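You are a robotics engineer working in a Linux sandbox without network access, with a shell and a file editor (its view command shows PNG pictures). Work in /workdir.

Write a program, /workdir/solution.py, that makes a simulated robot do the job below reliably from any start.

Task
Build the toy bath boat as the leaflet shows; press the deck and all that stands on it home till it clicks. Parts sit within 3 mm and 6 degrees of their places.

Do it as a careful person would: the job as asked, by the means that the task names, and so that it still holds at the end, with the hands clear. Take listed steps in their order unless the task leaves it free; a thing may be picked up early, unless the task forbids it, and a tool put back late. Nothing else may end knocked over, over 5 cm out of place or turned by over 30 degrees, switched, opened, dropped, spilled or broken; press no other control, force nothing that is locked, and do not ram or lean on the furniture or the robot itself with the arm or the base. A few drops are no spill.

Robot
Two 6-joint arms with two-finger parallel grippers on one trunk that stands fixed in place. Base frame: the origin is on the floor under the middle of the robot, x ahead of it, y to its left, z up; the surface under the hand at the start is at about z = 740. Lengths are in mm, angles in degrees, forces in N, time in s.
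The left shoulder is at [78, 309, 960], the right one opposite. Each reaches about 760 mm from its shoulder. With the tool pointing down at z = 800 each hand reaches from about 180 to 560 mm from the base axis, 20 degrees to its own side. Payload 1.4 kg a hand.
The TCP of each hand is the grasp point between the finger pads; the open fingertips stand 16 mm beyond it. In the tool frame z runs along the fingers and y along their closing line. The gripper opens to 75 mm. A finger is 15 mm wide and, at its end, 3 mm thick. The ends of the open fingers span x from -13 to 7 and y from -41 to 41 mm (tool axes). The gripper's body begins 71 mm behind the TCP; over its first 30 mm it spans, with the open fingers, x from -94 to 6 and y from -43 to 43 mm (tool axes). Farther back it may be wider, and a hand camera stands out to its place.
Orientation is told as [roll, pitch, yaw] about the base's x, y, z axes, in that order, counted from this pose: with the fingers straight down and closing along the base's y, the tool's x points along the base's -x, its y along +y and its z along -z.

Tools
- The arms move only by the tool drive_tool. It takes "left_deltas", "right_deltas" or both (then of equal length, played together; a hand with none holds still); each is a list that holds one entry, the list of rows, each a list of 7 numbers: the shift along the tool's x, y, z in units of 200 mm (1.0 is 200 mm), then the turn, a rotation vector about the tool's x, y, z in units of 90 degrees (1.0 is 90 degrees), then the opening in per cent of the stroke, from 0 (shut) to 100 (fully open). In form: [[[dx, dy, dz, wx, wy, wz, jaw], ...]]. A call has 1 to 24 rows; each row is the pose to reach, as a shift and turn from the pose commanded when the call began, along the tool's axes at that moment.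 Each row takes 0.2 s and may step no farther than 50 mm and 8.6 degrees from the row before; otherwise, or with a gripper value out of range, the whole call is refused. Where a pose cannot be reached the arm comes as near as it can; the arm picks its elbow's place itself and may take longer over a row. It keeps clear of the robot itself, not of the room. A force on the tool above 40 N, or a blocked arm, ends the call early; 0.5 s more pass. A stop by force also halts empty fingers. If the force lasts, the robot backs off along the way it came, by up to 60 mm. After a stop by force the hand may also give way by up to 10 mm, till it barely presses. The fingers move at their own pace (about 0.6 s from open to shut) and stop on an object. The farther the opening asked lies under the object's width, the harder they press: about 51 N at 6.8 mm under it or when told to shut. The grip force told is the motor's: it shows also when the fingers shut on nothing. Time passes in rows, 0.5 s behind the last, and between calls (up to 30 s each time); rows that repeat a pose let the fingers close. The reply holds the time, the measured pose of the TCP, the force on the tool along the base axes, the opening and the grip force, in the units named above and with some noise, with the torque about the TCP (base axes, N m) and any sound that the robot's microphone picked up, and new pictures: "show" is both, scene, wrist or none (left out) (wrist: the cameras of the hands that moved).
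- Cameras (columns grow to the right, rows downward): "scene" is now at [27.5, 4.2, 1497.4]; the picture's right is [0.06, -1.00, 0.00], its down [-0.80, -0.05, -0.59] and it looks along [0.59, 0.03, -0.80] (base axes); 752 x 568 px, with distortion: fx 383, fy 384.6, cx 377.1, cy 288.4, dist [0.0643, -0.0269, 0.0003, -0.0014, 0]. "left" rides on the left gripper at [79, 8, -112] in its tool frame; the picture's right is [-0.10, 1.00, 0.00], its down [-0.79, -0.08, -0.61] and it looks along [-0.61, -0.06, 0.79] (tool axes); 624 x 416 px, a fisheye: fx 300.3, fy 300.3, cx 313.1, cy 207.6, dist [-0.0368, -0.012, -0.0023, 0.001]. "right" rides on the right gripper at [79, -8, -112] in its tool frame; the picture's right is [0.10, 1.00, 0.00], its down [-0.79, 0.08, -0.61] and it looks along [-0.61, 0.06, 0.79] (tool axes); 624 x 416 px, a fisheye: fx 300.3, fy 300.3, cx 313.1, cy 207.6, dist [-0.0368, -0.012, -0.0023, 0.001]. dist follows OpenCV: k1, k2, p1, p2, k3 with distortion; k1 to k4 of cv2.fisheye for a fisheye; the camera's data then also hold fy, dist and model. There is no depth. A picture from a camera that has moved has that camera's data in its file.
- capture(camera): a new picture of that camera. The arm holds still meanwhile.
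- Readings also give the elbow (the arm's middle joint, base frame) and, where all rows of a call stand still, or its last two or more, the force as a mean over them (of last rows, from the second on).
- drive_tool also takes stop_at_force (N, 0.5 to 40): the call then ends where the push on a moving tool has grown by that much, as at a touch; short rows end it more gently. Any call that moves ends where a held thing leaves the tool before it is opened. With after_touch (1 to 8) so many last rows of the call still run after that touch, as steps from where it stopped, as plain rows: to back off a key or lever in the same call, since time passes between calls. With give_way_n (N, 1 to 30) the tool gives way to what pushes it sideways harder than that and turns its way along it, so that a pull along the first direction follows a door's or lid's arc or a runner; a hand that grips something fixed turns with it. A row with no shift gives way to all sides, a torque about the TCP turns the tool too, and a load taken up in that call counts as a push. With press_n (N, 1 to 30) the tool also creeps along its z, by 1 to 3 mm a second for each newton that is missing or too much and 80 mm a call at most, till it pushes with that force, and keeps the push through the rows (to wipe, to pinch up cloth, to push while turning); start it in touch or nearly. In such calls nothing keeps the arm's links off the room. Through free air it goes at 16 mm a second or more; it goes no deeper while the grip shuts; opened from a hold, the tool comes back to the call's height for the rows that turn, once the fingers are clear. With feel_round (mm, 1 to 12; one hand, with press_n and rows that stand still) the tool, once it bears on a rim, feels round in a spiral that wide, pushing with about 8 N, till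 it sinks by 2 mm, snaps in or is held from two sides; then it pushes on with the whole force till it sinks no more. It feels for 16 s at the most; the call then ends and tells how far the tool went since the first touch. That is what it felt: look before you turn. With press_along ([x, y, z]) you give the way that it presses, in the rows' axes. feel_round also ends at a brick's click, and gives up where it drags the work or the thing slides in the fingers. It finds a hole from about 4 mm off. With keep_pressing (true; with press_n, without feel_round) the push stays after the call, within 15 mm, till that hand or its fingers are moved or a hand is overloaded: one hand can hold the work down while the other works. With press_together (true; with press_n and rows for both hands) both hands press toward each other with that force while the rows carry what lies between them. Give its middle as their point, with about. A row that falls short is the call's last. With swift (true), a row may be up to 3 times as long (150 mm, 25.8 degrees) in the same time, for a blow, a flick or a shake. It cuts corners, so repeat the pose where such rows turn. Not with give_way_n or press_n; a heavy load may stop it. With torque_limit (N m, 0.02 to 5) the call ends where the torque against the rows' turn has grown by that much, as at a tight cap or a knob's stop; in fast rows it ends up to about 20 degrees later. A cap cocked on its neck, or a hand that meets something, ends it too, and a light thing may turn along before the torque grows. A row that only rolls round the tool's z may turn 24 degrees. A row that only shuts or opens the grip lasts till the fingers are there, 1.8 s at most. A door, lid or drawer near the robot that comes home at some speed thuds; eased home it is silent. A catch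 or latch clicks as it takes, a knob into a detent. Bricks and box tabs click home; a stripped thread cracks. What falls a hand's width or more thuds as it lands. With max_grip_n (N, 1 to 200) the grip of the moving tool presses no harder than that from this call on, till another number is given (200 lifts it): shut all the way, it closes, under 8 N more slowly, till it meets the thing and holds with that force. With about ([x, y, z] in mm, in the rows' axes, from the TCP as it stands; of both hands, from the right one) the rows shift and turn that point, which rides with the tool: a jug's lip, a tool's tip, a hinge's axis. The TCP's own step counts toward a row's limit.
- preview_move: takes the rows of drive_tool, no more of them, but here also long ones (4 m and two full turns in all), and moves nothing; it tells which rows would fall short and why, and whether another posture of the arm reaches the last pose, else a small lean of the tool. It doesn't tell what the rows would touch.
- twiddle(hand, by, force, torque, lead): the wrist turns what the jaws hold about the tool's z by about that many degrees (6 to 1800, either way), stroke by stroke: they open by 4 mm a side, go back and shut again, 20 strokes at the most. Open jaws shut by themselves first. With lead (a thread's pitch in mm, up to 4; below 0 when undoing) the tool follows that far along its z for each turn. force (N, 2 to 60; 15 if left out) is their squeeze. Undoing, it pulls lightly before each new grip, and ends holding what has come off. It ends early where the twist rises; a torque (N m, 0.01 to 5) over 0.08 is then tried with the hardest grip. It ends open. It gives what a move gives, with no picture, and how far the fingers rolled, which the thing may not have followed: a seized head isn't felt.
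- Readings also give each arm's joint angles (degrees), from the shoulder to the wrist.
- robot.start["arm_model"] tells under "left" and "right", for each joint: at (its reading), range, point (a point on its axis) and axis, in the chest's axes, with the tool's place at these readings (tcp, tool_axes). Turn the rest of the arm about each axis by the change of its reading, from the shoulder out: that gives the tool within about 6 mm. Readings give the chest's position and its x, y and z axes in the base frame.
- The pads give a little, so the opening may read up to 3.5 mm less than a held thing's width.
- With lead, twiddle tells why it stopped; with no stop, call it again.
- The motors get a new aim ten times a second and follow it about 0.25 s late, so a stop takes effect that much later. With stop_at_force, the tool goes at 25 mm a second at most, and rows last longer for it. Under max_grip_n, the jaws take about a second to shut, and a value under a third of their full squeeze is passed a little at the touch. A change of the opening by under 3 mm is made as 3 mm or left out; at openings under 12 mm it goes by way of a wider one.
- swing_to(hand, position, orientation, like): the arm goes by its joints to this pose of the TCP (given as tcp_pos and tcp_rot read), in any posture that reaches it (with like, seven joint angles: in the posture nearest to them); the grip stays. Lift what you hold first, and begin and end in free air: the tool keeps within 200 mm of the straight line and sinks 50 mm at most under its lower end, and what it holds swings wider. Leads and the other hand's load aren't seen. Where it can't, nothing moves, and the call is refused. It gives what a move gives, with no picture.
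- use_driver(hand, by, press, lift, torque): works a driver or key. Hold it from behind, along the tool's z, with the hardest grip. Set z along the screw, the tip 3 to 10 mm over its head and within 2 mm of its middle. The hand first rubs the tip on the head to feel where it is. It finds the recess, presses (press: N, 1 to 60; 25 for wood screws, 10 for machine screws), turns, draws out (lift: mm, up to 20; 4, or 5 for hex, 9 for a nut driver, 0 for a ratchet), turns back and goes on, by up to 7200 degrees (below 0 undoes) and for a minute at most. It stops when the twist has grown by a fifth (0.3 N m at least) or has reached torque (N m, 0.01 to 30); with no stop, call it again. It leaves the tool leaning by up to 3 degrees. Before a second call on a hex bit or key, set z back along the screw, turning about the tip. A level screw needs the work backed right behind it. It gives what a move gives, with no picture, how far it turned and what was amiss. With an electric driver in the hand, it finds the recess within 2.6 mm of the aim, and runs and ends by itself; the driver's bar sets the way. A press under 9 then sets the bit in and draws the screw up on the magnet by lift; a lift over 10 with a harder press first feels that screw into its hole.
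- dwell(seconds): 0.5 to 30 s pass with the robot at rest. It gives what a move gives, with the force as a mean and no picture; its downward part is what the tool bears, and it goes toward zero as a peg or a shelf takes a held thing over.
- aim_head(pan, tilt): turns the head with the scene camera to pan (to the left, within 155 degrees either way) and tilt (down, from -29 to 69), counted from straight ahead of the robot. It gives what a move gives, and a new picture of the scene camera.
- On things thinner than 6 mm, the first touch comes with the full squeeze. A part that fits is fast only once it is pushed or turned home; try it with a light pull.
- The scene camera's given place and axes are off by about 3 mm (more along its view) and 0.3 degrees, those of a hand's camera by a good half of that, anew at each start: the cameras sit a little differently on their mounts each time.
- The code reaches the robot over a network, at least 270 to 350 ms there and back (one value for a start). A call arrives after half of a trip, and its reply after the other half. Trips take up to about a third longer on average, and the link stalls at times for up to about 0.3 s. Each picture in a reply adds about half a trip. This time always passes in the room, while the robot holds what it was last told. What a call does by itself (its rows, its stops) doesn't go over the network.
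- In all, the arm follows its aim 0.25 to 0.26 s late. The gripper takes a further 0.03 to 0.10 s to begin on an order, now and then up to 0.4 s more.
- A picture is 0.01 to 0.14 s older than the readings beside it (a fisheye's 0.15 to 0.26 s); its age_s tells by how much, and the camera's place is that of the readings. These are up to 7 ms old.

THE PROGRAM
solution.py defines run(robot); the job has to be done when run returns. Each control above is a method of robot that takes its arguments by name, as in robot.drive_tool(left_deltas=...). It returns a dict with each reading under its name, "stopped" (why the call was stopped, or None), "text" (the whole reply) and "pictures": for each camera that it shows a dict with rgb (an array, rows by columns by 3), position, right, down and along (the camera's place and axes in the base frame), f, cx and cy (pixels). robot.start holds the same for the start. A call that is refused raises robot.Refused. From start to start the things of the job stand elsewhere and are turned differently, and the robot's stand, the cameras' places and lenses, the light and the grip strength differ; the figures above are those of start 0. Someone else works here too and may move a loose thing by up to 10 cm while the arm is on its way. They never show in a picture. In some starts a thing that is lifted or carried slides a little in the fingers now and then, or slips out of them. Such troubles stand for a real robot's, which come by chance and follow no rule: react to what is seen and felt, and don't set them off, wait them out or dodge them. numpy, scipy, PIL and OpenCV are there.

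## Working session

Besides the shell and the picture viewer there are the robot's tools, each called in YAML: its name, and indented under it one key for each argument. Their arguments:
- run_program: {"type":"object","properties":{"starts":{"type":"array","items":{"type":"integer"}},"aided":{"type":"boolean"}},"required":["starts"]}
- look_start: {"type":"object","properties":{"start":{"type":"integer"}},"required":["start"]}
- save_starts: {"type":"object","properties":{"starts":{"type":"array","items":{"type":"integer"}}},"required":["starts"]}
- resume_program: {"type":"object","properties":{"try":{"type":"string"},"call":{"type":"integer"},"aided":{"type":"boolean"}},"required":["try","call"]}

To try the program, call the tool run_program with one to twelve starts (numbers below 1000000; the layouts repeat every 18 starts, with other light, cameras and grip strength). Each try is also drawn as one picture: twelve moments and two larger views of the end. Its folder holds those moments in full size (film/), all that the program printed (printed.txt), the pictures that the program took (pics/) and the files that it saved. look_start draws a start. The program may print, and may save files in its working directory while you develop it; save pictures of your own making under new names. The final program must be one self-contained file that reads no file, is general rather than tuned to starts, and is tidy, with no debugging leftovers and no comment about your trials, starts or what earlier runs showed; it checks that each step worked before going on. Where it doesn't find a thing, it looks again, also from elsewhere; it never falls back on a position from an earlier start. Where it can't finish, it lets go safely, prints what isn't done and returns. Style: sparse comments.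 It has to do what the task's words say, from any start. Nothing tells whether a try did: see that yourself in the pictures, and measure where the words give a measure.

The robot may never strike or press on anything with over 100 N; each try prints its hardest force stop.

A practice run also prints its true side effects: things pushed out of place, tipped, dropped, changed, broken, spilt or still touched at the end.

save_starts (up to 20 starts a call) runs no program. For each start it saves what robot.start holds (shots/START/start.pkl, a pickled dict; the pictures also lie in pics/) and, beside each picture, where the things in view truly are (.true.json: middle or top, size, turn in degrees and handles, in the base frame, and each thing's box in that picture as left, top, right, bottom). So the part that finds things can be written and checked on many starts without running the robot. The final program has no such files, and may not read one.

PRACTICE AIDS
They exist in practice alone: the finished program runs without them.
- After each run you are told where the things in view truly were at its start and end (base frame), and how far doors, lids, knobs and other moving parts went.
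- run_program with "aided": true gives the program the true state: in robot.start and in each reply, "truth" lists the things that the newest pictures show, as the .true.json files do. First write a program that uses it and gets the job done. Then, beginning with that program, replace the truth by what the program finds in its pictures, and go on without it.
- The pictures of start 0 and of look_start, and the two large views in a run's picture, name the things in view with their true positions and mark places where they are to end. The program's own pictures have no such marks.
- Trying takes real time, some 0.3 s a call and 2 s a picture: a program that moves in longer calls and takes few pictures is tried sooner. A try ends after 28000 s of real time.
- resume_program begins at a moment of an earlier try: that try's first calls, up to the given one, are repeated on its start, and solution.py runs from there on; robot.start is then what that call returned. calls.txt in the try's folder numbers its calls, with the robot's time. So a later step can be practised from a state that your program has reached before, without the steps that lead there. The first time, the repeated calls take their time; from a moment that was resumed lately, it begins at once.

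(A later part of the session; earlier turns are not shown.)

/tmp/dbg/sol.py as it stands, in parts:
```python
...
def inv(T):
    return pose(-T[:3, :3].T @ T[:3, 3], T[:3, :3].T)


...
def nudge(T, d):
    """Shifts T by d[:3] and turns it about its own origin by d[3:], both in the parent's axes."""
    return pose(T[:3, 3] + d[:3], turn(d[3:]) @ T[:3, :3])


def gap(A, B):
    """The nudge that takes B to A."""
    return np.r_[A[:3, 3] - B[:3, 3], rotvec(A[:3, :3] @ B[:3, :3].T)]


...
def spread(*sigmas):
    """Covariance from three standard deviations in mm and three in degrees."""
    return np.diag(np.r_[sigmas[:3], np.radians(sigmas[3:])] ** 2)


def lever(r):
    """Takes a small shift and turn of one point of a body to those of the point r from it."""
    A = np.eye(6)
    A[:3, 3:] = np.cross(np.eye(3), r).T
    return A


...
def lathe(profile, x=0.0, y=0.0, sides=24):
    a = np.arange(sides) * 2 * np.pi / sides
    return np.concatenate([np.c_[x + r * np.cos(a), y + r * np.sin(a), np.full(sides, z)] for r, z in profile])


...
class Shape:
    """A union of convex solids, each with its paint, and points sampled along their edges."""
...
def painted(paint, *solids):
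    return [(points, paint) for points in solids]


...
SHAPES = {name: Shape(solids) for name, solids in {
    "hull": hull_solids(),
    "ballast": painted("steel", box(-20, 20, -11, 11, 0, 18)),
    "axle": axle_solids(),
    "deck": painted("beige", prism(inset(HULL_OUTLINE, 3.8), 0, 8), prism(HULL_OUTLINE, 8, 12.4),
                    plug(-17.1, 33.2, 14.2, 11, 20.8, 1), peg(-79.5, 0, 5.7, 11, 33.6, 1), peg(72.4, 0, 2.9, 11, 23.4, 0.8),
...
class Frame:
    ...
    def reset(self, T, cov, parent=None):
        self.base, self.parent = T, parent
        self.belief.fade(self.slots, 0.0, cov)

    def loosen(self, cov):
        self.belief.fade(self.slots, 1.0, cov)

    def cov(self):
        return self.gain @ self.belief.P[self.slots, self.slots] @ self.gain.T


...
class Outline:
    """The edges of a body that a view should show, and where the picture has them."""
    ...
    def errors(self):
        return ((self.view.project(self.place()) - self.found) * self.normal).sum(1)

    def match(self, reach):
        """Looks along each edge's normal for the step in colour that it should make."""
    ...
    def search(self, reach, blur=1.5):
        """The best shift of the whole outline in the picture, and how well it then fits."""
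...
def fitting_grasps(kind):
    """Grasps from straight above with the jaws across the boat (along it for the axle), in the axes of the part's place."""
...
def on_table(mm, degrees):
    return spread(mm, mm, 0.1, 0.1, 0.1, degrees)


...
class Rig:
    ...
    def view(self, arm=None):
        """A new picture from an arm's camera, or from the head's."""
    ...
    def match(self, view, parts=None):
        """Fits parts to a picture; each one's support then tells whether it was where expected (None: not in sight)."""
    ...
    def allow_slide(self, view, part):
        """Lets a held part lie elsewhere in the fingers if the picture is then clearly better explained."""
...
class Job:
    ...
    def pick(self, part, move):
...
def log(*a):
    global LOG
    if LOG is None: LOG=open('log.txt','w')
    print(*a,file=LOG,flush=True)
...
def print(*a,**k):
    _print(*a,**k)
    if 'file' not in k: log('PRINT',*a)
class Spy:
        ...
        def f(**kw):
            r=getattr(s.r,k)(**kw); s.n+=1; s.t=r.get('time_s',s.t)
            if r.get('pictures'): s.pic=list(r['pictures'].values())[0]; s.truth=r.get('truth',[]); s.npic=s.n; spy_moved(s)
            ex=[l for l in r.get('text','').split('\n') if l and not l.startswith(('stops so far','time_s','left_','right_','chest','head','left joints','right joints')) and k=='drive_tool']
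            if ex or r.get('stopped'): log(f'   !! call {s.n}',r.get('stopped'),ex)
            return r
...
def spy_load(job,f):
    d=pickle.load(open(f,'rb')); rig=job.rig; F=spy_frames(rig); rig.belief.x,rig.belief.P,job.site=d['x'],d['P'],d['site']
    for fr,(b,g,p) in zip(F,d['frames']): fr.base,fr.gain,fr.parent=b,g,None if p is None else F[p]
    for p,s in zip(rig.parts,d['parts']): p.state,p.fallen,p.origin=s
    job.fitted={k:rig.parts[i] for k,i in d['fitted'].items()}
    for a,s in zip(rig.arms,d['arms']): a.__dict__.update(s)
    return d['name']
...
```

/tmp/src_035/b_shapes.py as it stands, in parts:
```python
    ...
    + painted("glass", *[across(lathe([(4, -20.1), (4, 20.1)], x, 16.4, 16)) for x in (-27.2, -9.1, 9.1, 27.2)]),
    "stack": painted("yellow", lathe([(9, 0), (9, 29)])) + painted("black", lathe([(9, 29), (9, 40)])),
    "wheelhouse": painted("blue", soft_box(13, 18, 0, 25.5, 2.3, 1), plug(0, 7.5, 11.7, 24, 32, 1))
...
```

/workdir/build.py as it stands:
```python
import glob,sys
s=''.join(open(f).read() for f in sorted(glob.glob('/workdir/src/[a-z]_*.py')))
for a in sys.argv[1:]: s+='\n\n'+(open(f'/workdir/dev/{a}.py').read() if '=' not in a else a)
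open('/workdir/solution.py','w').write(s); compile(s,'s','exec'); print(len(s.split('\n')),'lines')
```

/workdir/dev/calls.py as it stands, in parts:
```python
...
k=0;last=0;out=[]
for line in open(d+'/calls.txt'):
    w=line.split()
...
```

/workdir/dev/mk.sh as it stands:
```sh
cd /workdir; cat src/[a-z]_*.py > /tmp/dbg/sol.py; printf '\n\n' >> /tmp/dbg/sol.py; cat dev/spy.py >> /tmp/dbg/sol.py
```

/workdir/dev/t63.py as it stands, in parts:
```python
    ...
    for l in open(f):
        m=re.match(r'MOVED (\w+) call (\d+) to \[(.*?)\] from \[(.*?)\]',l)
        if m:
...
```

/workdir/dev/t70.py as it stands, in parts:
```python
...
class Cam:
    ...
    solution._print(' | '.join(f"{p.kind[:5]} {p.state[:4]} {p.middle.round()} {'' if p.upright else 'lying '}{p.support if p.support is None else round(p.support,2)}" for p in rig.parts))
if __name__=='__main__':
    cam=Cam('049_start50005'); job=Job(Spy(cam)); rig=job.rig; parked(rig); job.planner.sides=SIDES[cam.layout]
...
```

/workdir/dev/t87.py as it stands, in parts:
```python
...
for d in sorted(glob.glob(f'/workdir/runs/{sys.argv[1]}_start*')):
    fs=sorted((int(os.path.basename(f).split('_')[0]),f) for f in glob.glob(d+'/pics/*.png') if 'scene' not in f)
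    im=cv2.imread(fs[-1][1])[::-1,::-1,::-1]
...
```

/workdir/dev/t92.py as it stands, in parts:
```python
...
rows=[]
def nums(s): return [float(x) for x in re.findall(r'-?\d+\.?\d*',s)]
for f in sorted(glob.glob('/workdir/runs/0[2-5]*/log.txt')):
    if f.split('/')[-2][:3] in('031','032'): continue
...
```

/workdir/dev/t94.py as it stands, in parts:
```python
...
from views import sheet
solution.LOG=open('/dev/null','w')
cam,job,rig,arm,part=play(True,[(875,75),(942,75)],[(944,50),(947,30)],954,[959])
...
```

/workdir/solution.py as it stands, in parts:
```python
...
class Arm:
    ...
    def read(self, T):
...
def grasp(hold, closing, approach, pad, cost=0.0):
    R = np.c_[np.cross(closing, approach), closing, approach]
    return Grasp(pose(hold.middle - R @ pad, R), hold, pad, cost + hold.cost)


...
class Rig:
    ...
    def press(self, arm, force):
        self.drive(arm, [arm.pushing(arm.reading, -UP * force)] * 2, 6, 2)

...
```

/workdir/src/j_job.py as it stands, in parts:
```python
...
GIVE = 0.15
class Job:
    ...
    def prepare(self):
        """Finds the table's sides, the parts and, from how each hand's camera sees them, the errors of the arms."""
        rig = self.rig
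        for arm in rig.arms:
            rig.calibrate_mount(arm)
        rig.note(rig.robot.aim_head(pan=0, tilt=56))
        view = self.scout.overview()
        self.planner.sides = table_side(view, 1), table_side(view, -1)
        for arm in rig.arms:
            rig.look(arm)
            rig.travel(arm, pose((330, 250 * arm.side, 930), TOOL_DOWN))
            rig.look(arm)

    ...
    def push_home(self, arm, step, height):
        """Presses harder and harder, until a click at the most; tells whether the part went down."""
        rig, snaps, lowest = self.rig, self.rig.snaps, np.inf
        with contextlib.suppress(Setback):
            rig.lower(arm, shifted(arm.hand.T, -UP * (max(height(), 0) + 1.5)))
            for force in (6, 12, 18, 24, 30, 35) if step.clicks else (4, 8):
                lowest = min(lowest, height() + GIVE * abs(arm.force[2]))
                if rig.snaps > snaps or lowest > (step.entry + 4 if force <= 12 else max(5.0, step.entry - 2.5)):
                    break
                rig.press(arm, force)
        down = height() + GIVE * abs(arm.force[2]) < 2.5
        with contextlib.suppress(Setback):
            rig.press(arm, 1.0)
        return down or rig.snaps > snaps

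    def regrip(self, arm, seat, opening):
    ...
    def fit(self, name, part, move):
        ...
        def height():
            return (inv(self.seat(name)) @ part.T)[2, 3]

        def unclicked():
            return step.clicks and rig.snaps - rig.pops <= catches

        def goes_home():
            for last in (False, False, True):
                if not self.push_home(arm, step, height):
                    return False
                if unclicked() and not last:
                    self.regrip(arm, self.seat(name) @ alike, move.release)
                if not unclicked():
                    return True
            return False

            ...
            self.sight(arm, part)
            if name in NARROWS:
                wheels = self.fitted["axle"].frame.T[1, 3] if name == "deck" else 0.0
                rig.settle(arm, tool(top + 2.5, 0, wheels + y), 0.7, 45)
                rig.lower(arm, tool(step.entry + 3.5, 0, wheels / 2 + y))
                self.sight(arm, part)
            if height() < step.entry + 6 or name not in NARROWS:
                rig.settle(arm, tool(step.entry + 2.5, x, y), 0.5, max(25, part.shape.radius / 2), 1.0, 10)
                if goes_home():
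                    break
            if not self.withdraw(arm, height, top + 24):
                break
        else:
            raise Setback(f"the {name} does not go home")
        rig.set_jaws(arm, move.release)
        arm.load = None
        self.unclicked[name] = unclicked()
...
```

View /tmp/a.png

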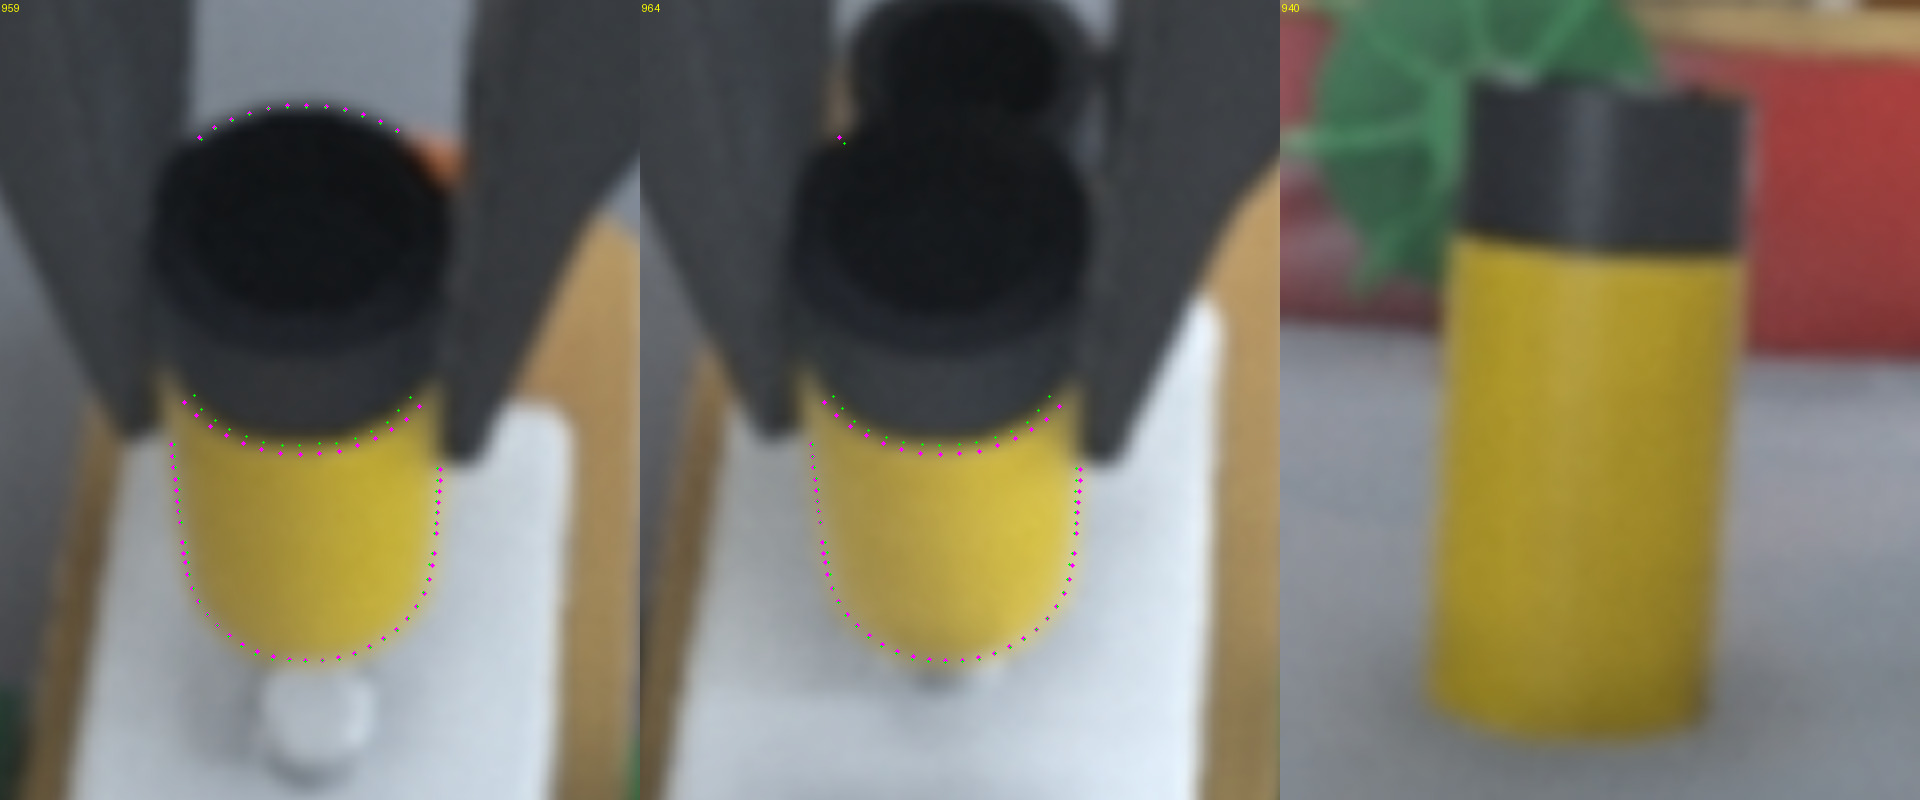

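```bash
cd /workdir/dev; cat > t95.py <<'E'
# replay grip + held looks of logged fits with the current model: residuals and drift
from t70 import *
import re
P=solution._print; solution.LOG=open('/dev/null','w'); solution.spy_overlay=lambda v,r,o,sc=2:np.zeros((2,2,3),np.uint8)
def nums(s): return np.array([float(x) for x in re.findall(r'-?\d+\.?\d*',s)])
def picmap(d):
    pics=[p for p in sorted({(int(f.split('/')[-1].split('_')[0]),f.split('_')[-1][:-4]) for f in glob.glob(d+'/pics/*.png')}) if p[0]>0]; k=0; out={}
    for line in open(d+'/calls.txt'):
        w=line.split()
        if len(w)>3 and w[0].isdigit() and w[3] in('capture','aim_head'): out[int(w[0])]=pics[k]; k+=1
    return out
def cases(kind,runs):
    for d in runs:
        step=None; held=[]; pick=None; fit=None
        for l in open(d+'/log.txt'):
            if l.startswith('STEP'): step=int(re.search(r'call (\d+)',l)[1])
            if l.startswith('PICK'): held=[]; pick=l; fit=None
            if l.startswith('FIT'): fit=l[4:].strip()
            m=re.match(r'\s+look (\d+) hand.* held \[(.*?)\] sd',l)
            if m: held.append((int(m[1]),nums(m[2])))
            if l.startswith('  lower') and fit and pick.split()[1]==kind and os.path.exists(f'{d}/state/{step}.pkl'): yield d,step,fit,'left' if ' left at' in pick else 'right',list(held); fit=None
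def replay(kind,d,step,fit,hand,held,each):
    cam=Cam(d.split('/')[-1]); job=Job(Spy(cam)); rig=job.rig; spy_load(job,f'{d}/state/{step}.pkl'); arm=rig.arms[hand=='right']; M=picmap(d)
    for p in rig.parts:
        if p.state=='loose' and p is not rig.hull: p.state='lost'
    part=next(p for p in rig.parts if p.kind==kind and p.state=='lost'); g=fitting_grasps(kind)[0]; arm.width=g.hold.width-1
    part.state,part.grasp,arm.load='held',g,part; inside=inv(g.T); A=lever(inside[:3,3]-g.pad)
    part.frame.reset(nudge(inside,held[0][1]/[1,1,1,57,57,57]),A@spread(.35,.25,.4,.35,.4,2.7)@A.T,arm.hand); T0=part.frame.T
    for k,(n,_) in enumerate(held):
        cam.n=M[n][0]; view=rig.view(arm); rig.hull.frame.loosen(on_table(3,1))
        if k: rig.allow_slide(view,part)
        rig.match(view,[part] if not k else None); each(k,view,part,rig)
    return gap(part.frame.T,T0)*[1,1,1,57,57,57],np.sqrt(part.frame.cov()[2,2]),part.support
RUNS=sorted(os.path.dirname(f) for f in glob.glob('/workdir/runs/0[2-5]*/state') if f.split('/')[-2][:3] in('020','022','025','042','043','046','050','055'))
if __name__=='__main__':
    band,r=map(float,sys.argv[1:3]); SHAPES['stack']=Shape(painted("yellow", lathe([(r, 0), (r, band)])) + painted("black", lathe([(r, band), (r, 40)])))
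    R=[]; D=[]
    def each(k,view,part,rig):
        if k: return
        o=Outline(view,part,rig.known,1.5).match(2); e=o.errors(); z=o.points[:,2]; side=np.abs(o.normal[:,0])>.8
        R.append([e[m]@o.weight[m]/(o.weight[m].sum()+1e-9) for m in ((z<1)&~side,(abs(z-band)<1)&~side,(z>39)&~side,side&(z<28))])
    for c in list(cases('stack',RUNS))[::2]:
        g,sd,s=replay('stack',*c,each); D.append(np.r_[g[[0,2,4]],sd>.6,s])
    R,D=np.array(R),np.array(D); np.set_printoptions(precision=2)
    P(band,r,len(D),'bottom band top side',R.mean(0),R.std(0),'drift x z pitch loosened support',D.mean(0),D.std(0))
E
nproc; (for a in "29 9" "30 9"; do OMP_NUM_THREADS=1 python t95.py $a & done; wait) 2>&1 | tail
```

```text
2
    ret = umr_sum(arr, axis, dtype, out, keepdims, where=where)
TypeError: unsupported operand type(s) for +: 'float' and 'NoneType'
Traceback (most recent call last):
  File "/workdir/dev/t95.py", line 45, in <module>
    P(band,r,len(D),'bottom band top side',R.mean(0),R.std(0),'drift x z pitch loosened support',D.mean(0),D.std(0))
                                                                                                 ~~~~~~^^^
TypeError: unsupported operand type(s) for +: 'float' and 'NoneType'
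```

```bash
cd /workdir/dev; sed -i 's/np.sqrt(part.frame.cov()\[2,2\]),part.support/np.sqrt(part.frame.cov()[2,2]),part.support or 0/' t95.py; time (for a in "29 9" "30 9"; do OMP_NUM_THREADS=1 python t95.py $a & done; wait) 2>&1 | tail
```

```text
30.0 9.0 41 bottom band top side [-0.1   0.34  0.05  0.53] [0.05 0.18 0.05 0.11] drift x z pitch loosened support [-0.04  0.18  0.17  0.05  0.82] [0.19 0.42 0.3  0.22 0.14]
29.0 9.0 41 bottom band top side [-0.11  1.07  0.08  0.52] [0.05 0.25 0.07 0.11] drift x z pitch loosened support [-0.18  0.55  0.47  0.24  0.78] [0.34 0.89 0.66 0.43 0.14]
real	0m30.441s
user	0m58.395s
sys	0m1.291s
```

```bash
cd /workdir/dev; (for a in "30.3 9" "30 8.85"; do OMP_NUM_THREADS=1 python t95.py $a & done; wait; for a in "30.3 8.85" "30.2 8.75"; do OMP_NUM_THREADS=1 python t95.py $a & done; wait) 2>&1 | tail; grep -h "^  width" -B8 ../runs/055*/log.txt | grep -E "PICK|width" | paste - - | awk '{print $2,$NF}' | sort | uniq -c | grep -E "stack"
```

```text
30.0 8.85 41 bottom band top side [-0.24  0.06 -0.1   0.31] [0.06 0.19 0.06 0.1 ] drift x z pitch loosened support [ 0.22 -0.12  0.36  0.    0.84] [0.07 0.06 0.11 0.   0.14]
30.3 9.0 41 bottom band top side [-0.08  0.15  0.03  0.53] [0.05 0.19 0.06 0.1 ] drift x z pitch loosened support [0.01 0.07 0.09 0.   0.83] [0.06 0.06 0.1  0.   0.14]
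30.2 8.75 41 bottom band top side [-0.31 -0.27 -0.29  0.16] [0.08 0.19 0.07 0.1 ] drift x z pitch loosened support [ 0.38 -0.27  0.44  0.    0.84] [0.09 0.08 0.09 0.   0.14]
30.3 8.85 41 bottom band top side [-0.21 -0.16 -0.16  0.31] [0.06 0.19 0.06 0.1 ] drift x z pitch loosened support [ 0.24 -0.14  0.29  0.    0.84] [0.07 0.07 0.09 0.   0.14]
      4 stack 16.4
      1 stack 16.5
      9 stack 16.6
      4 stack 16.7
     12 stack 16.8
      1 stack 16.9
      4 stack 17.0
     10 stack 17.1
      3 stack 17.2
      1 stack 17.6
```

```bash
cd /workdir/dev; sed -i 's/lathe(\[(9, 0), (9, 29)\])) + painted("black", lathe(\[(9, 29), (9, 40)\]))/lathe([(9, 0), (9, 30.3)])) + painted("black", lathe([(9, 30.3), (9, 40)]))/' ../src/b_shapes.py; grep -n '"stack"' ../src/b_shapes.py; sh mk.sh; cat > t96.py <<'E'
from t95 import *
import collections
np.set_printoptions(precision=2)
for kind in sys.argv[1:]:
    R=collections.defaultdict(list); D=[]
    def each(k,view,part,rig):
        o=Outline(view,part,rig.known,1.5).match(2); e=o.errors()
        keys=[(int(round(z/3)*3),'side' if abs(n[0])>.8 else 'far' if n[1]>0 else 'near') for z,n in zip(o.points[:,2],o.normal)]
        keys=[(k[0],k[1]) if k[1]!='side' else (-1,'side') for k in keys]
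        for key in set(keys):
            m=np.array([q==key for q in keys])
            if o.weight[m].sum()>2 and k<2: R[key].append((e[m]@o.weight[m]/o.weight[m].sum(),m.sum()))
    C=list(cases(kind,RUNS))
    for c in C[::max(1,len(C)//36)]:
        g,sd,s=replay(kind,*c,each); D.append(np.r_[g[[0,2,4]],sd>.6,s])
    D=np.array(D); P(kind,len(D),'drift x z pitch loosened support',D.mean(0),D.std(0))
    P('   ',' '.join(f'{k[0]}{k[1]}:{np.mean(v,0)[0]:.2f}({np.mean(v,0)[1]:.0f})' for k,v in sorted(R.items()) if len(v)>15))
E
(OMP_NUM_THREADS=1 python t96.py roof bollard beacon pennant ballast > /tmp/f1 2>&1 & OMP_NUM_THREADS=1 python t96.py wheelhouse cabin mast ring stack > /tmp/f2 2>&1; wait); cat /tmp/f1 /tmp/f2; sed -n 170,197p ../src/b_shapes.py
```

```text
189:    "stack": painted("yellow", lathe([(9, 0), (9, 30.3)])) + painted("black", lathe([(9, 30.3), (9, 40)])),
roof 40 drift x z pitch loosened support [ 0.4  -0.16  0.76  0.1   0.81] [0.57 0.76 1.09 0.3  0.05]
    -1side:-0.54(23) 0near:0.10(29) 9far:0.29(26)
bollard 40 drift x z pitch loosened support [ 0.03 -0.05  0.01  0.07  0.66] [0.13 0.17 0.23 0.26 0.08]
    -1side:0.45(4) 0near:-0.31(7) 15far:-0.04(7)
beacon 39 drift x z pitch loosened support [-0.11 -0.21  0.04  0.03  0.88] [0.22 0.23 0.1  0.16 0.15]
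    0near:-0.12(7) 12far:-0.34(3) 15far:-0.35(8)
pennant 41 drift x z pitch loosened support [-0.03 -0.01 -0.07  0.    0.75] [0.08 0.07 0.05 0.   0.19]
    -1side:-0.31(34) 0near:0.05(6) 18far:0.10(6)
ballast 42 drift x z pitch loosened support [-0.13  0.09 -0.14  0.12  0.73] [0.23 0.56 0.56 0.32 0.06]
    -1side:0.04(29) 0near:0.58(15) 18far:0.16(15) 18near:0.07(15)
wheelhouse 41 drift x z pitch loosened support [ 0.03 -0.   -0.16  0.    0.82] [0.08 0.65 0.37 0.   0.05]
    -1side:-0.41(55) 0near:0.25(26) 12near:-0.42(17) 21near:0.24(17) 24far:-0.08(8) 30far:0.06(15)
cabin 41 drift x z pitch loosened support [ 0.14 -0.22  0.31  0.    0.78] [0.08 0.11 0.08 0.   0.06]
    -1side:-0.20(103) 0near:0.12(28) 27far:0.12(22) 36far:0.86(8)
mast 41 drift x z pitch loosened support [ 0.19 -0.14  0.18  0.02  0.77] [0.23 0.38 0.17 0.15 0.06]
    -1side:-0.09(42) 0near:-0.06(7) 90far:-0.17(8)
ring 41 drift x z pitch loosened support [ 0.02 -0.01 -0.28  0.    0.9 ] [0.05 0.08 0.07 0.   0.15]
    -1side:0.08(21) 0near:0.88(7) 3near:-0.07(18) 6far:-0.02(24) 9far:0.56(6)
stack 41 drift x z pitch loosened support [0.01 0.07 0.09 0.   0.83] [0.06 0.06 0.1  0.   0.14]
    -1side:0.42(26) 0near:-0.10(13) 30near:0.15(14) 39far:0.05(15)
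def ring_solids():
    section = ((6.6, 1), (7.6, 0), (13.8, 0), (16, 2.2), (16, 6.8), (13.8, 9), (7.6, 9), (6.6, 8))
    return painted("orange", *[np.array([(r * np.cos(t), r * np.sin(t), z) for t in np.radians([a, a + 18]) for r, z in section])
                               for a in range(0, 360, 18)])


# Each part upright, its origin under its middle (the axle's on its axis), x toward the bow.
SHAPES = {name: Shape(solids) for name, solids in {
    "hull": hull_solids(),
    "ballast": painted("steel", box(-20, 20, -11, 11, 0, 18)),
    "axle": axle_solids(),
    "deck": painted("beige", prism(inset(HULL_OUTLINE, 3.8), 0, 8), prism(HULL_OUTLINE, 8, 12.4),
                    plug(-17.1, 33.2, 14.2, 11, 20.8, 1), peg(-79.5, 0, 5.7, 11, 33.6, 1), peg(72.4, 0, 2.9, 11, 23.4, 0.8),
                    peg(42.2, 16.1, 2.9, 11, 19.4, 0.8), peg(42.2, -16.1, 2.9, 11, 19.4, 0.8)),
    "bollard": painted("black", lathe([(6.3, 0), (6.3, 13)]), lathe([(7.5, 12), (7.5, 14.5), (5, 15.7), (2, 16)])),
    "ring": ring_solids(),
    "cabin": painted("white", soft_box(40, 20, 0, 27.9, 2.6, 1), peg(-28.2, 0, 4.9, 27, 36.1, 1),
                     peg(-4.1, 0, 4.9, 27, 36.1, 1), plug(24.2, 7.9, 12.1, 27, 35.8, 1))
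    + painted("glass", *[across(lathe([(4, -20.1), (4, 20.1)], x, 16.4, 16)) for x in (-27.2, -9.1, 9.1, 27.2)]),
    "stack": painted("yellow", lathe([(9, 0), (9, 30.3)])) + painted("black", lathe([(9, 30.3), (9, 40)])),
    "wheelhouse": painted("blue", soft_box(13, 18, 0, 25.5, 2.3, 1), plug(0, 7.5, 11.7, 24, 32, 1))
    + painted("glass", box(0, 13.1, -12.8, 12.8, 12.7, 21.3), box(-9, 9, -18.1, 18.1, 12.7, 21.3)),
    "roof": painted("red", soft_box(15, 22, 0, 10.4, 3.7, 1), peg(0, 0, 2.8, 9, 19, 0.8)),
    "beacon": painted("green", lathe([(7.5, 0)] + [(7.5 * np.cos(e), 10.5 + 7.5 * np.sin(e)) for e in np.radians(range(0, 81, 20))])),
    "mast": painted("white", lathe([(7, 0), (7, 16.9), (4.7, 19.9)]), lathe([(4.7, 5), (4.7, 80.2)]), peg(0, 0, 3.1, 79, 90, 0.8)),
    "pennant": painted("blue", lathe([(6, 0), (6, 19), (4, 21)]), across(prism([(-5, 1.5), (-5, 19.5), (-34.3, 10.6)], -0.8, 0.8))),
    "board": painted("wood", box(-70, 70, -27.8, 27.8, 0, 9.8), *[peg(x, 0, 2.9, 9, 20, 0.8) for x in (-43, 43)]),
}.items()}
```

```bash
cd /workdir; python - <<'E'
f='src/j_job.py'; s=open(f).read()
def sub(a,b):
    global s
    assert s.count(a)==1,a; s=s.replace(a,b)
sub('''        down = height() + GIVE * abs(arm.force[2]) < 2.5
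        with contextlib.suppress(Setback):
            rig.press(arm, 1.0)
        return down or rig.snaps > snaps
''','''        # The wrist yields so far under a hard push that the height only tells once the push has eased.
        with contextlib.suppress(Setback):
            rig.press(arm, 1.0)
        return rig.snaps > snaps or height() + GIVE * abs(arm.force[2]) < 3
''')
sub('''        def goes_home():
            for last''','''        def done_with():
            """Presses the part on; tells whether it is home, or else gone from the fingers."""
            for last''')
sub('''                if not unclicked():
                    return True''','''                if not unclicked() or arm.width < part.grasp.hold.width - 4:
                    return True''')
sub('if goes_home():','if done_with():')
open(f,'w').write(s)
E
python build.py; diff dev/sol_061.py solution.py; cp solution.py dev/sol_063.py; grep -h "^  width" -B12 runs/0[45]*/log.txt | grep -E "^PICK|^  width" | python -c "
import sys,re,collections
d=collections.defaultdict(list); k=None
for l in sys.stdin:
    if l.startswith('PICK'): k=(l.split()[1],re.search(r'hold(\(.*?\))',l)[1] if 'hold(' in l else '')
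    elif k: d[k].append(float(l.split()[1])); k=None
for k,v in sorted(d.items()): print(k,len(v),min(v),max(v))
"
```

```text
2207 lines
349c349
<     "stack": painted("yellow", lathe([(9, 0), (9, 29)])) + painted("black", lathe([(9, 29), (9, 40)])),
---
>     "stack": painted("yellow", lathe([(9, 0), (9, 30.3)])) + painted("black", lathe([(9, 30.3), (9, 40)])),
2046c2046
<         down = height() + GIVE * abs(arm.force[2]) < 2.5
---
>         # The wrist yields so far under a hard push that the height only tells once the push has eased.
2049c2049
<         return down or rig.snaps > snaps
---
>         return rig.snaps > snaps or height() + GIVE * abs(arm.force[2]) < 3
2091c2091,2092
<         def goes_home():
---
>         def done_with():
>             """Presses the part on; tells whether it is home, or else gone from the fingers."""
2097c2098
<                 if not unclicked():
---
>                 if not unclicked() or arm.width < part.grasp.hold.width - 4:
2121c2122
<                 if goes_home():
---
>                 if done_with():
('axle', '(0, -38, 12)') 2 13.0 13.0
('axle', '(0, -8, 0)') 25 4.4 5.2
('axle', '(0, 0, 0)') 1 4.8 4.8
('axle', '(0, 38, 12)') 2 13.0 13.1
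('axle', '(0, 8, 0)') 2 4.5 5.0
('ballast', '(0, 0, 11)') 7 39.4 39.7
('ballast', '(0, 0, 13.5)') 32 17.3 21.6
('beacon', '(0, 0, 8.3)') 29 13.6 14.1
('bollard', '(0, 0, 13)') 66 13.2 14.1
('bollard', '(0, 0, 4)') 1 13.3 13.3
('cabin', '(-4.1, 0, 33.5)') 2 8.5 8.9
('cabin', '(0, 0, 22)') 32 38.9 39.3
('deck', '(-10, 0, 10)') 5 57.0 57.1
('deck', '(-12, 0, 18.8)') 29 26.8 27.1
('deck', '(-17.1, 0, 18.4)') 5 65.0 65.1
('deck', '(-79.5, 0, 28)') 3 10.1 10.4
('hull', '(-100.8, 0, 33)') 1 1.9 1.9
('hull', '(-80, 0, 30)') 2 57.2 57.2
('hull', '(0, 0, 30)') 21 57.2 57.5
('mast', '(0, 0, 46)') 38 7.3 8.1
('pennant', '(0, 0, 10.5)') 13 20.0 20.4
('pennant', '(0, 0, 14)') 36 11.8 12.6
('ring', '(0, 0, 6.6)') 54 30.0 31.1
('roof', '(0, 0, 16)') 4 4.3 4.8
('roof', '(0, 0, 6.6)') 31 29.0 43.7
('stack', '(0, 0, 24)') 36 16.4 17.6
('stack', '(0, 0, 35)') 72 16.3 17.2
('stack', '(0, 0, 6)') 1 17.0 17.0
('wheelhouse', '(0, 0, 16)') 6 31.0 31.1
('wheelhouse', '(0, 0, 19)') 50 34.9 35.3
```

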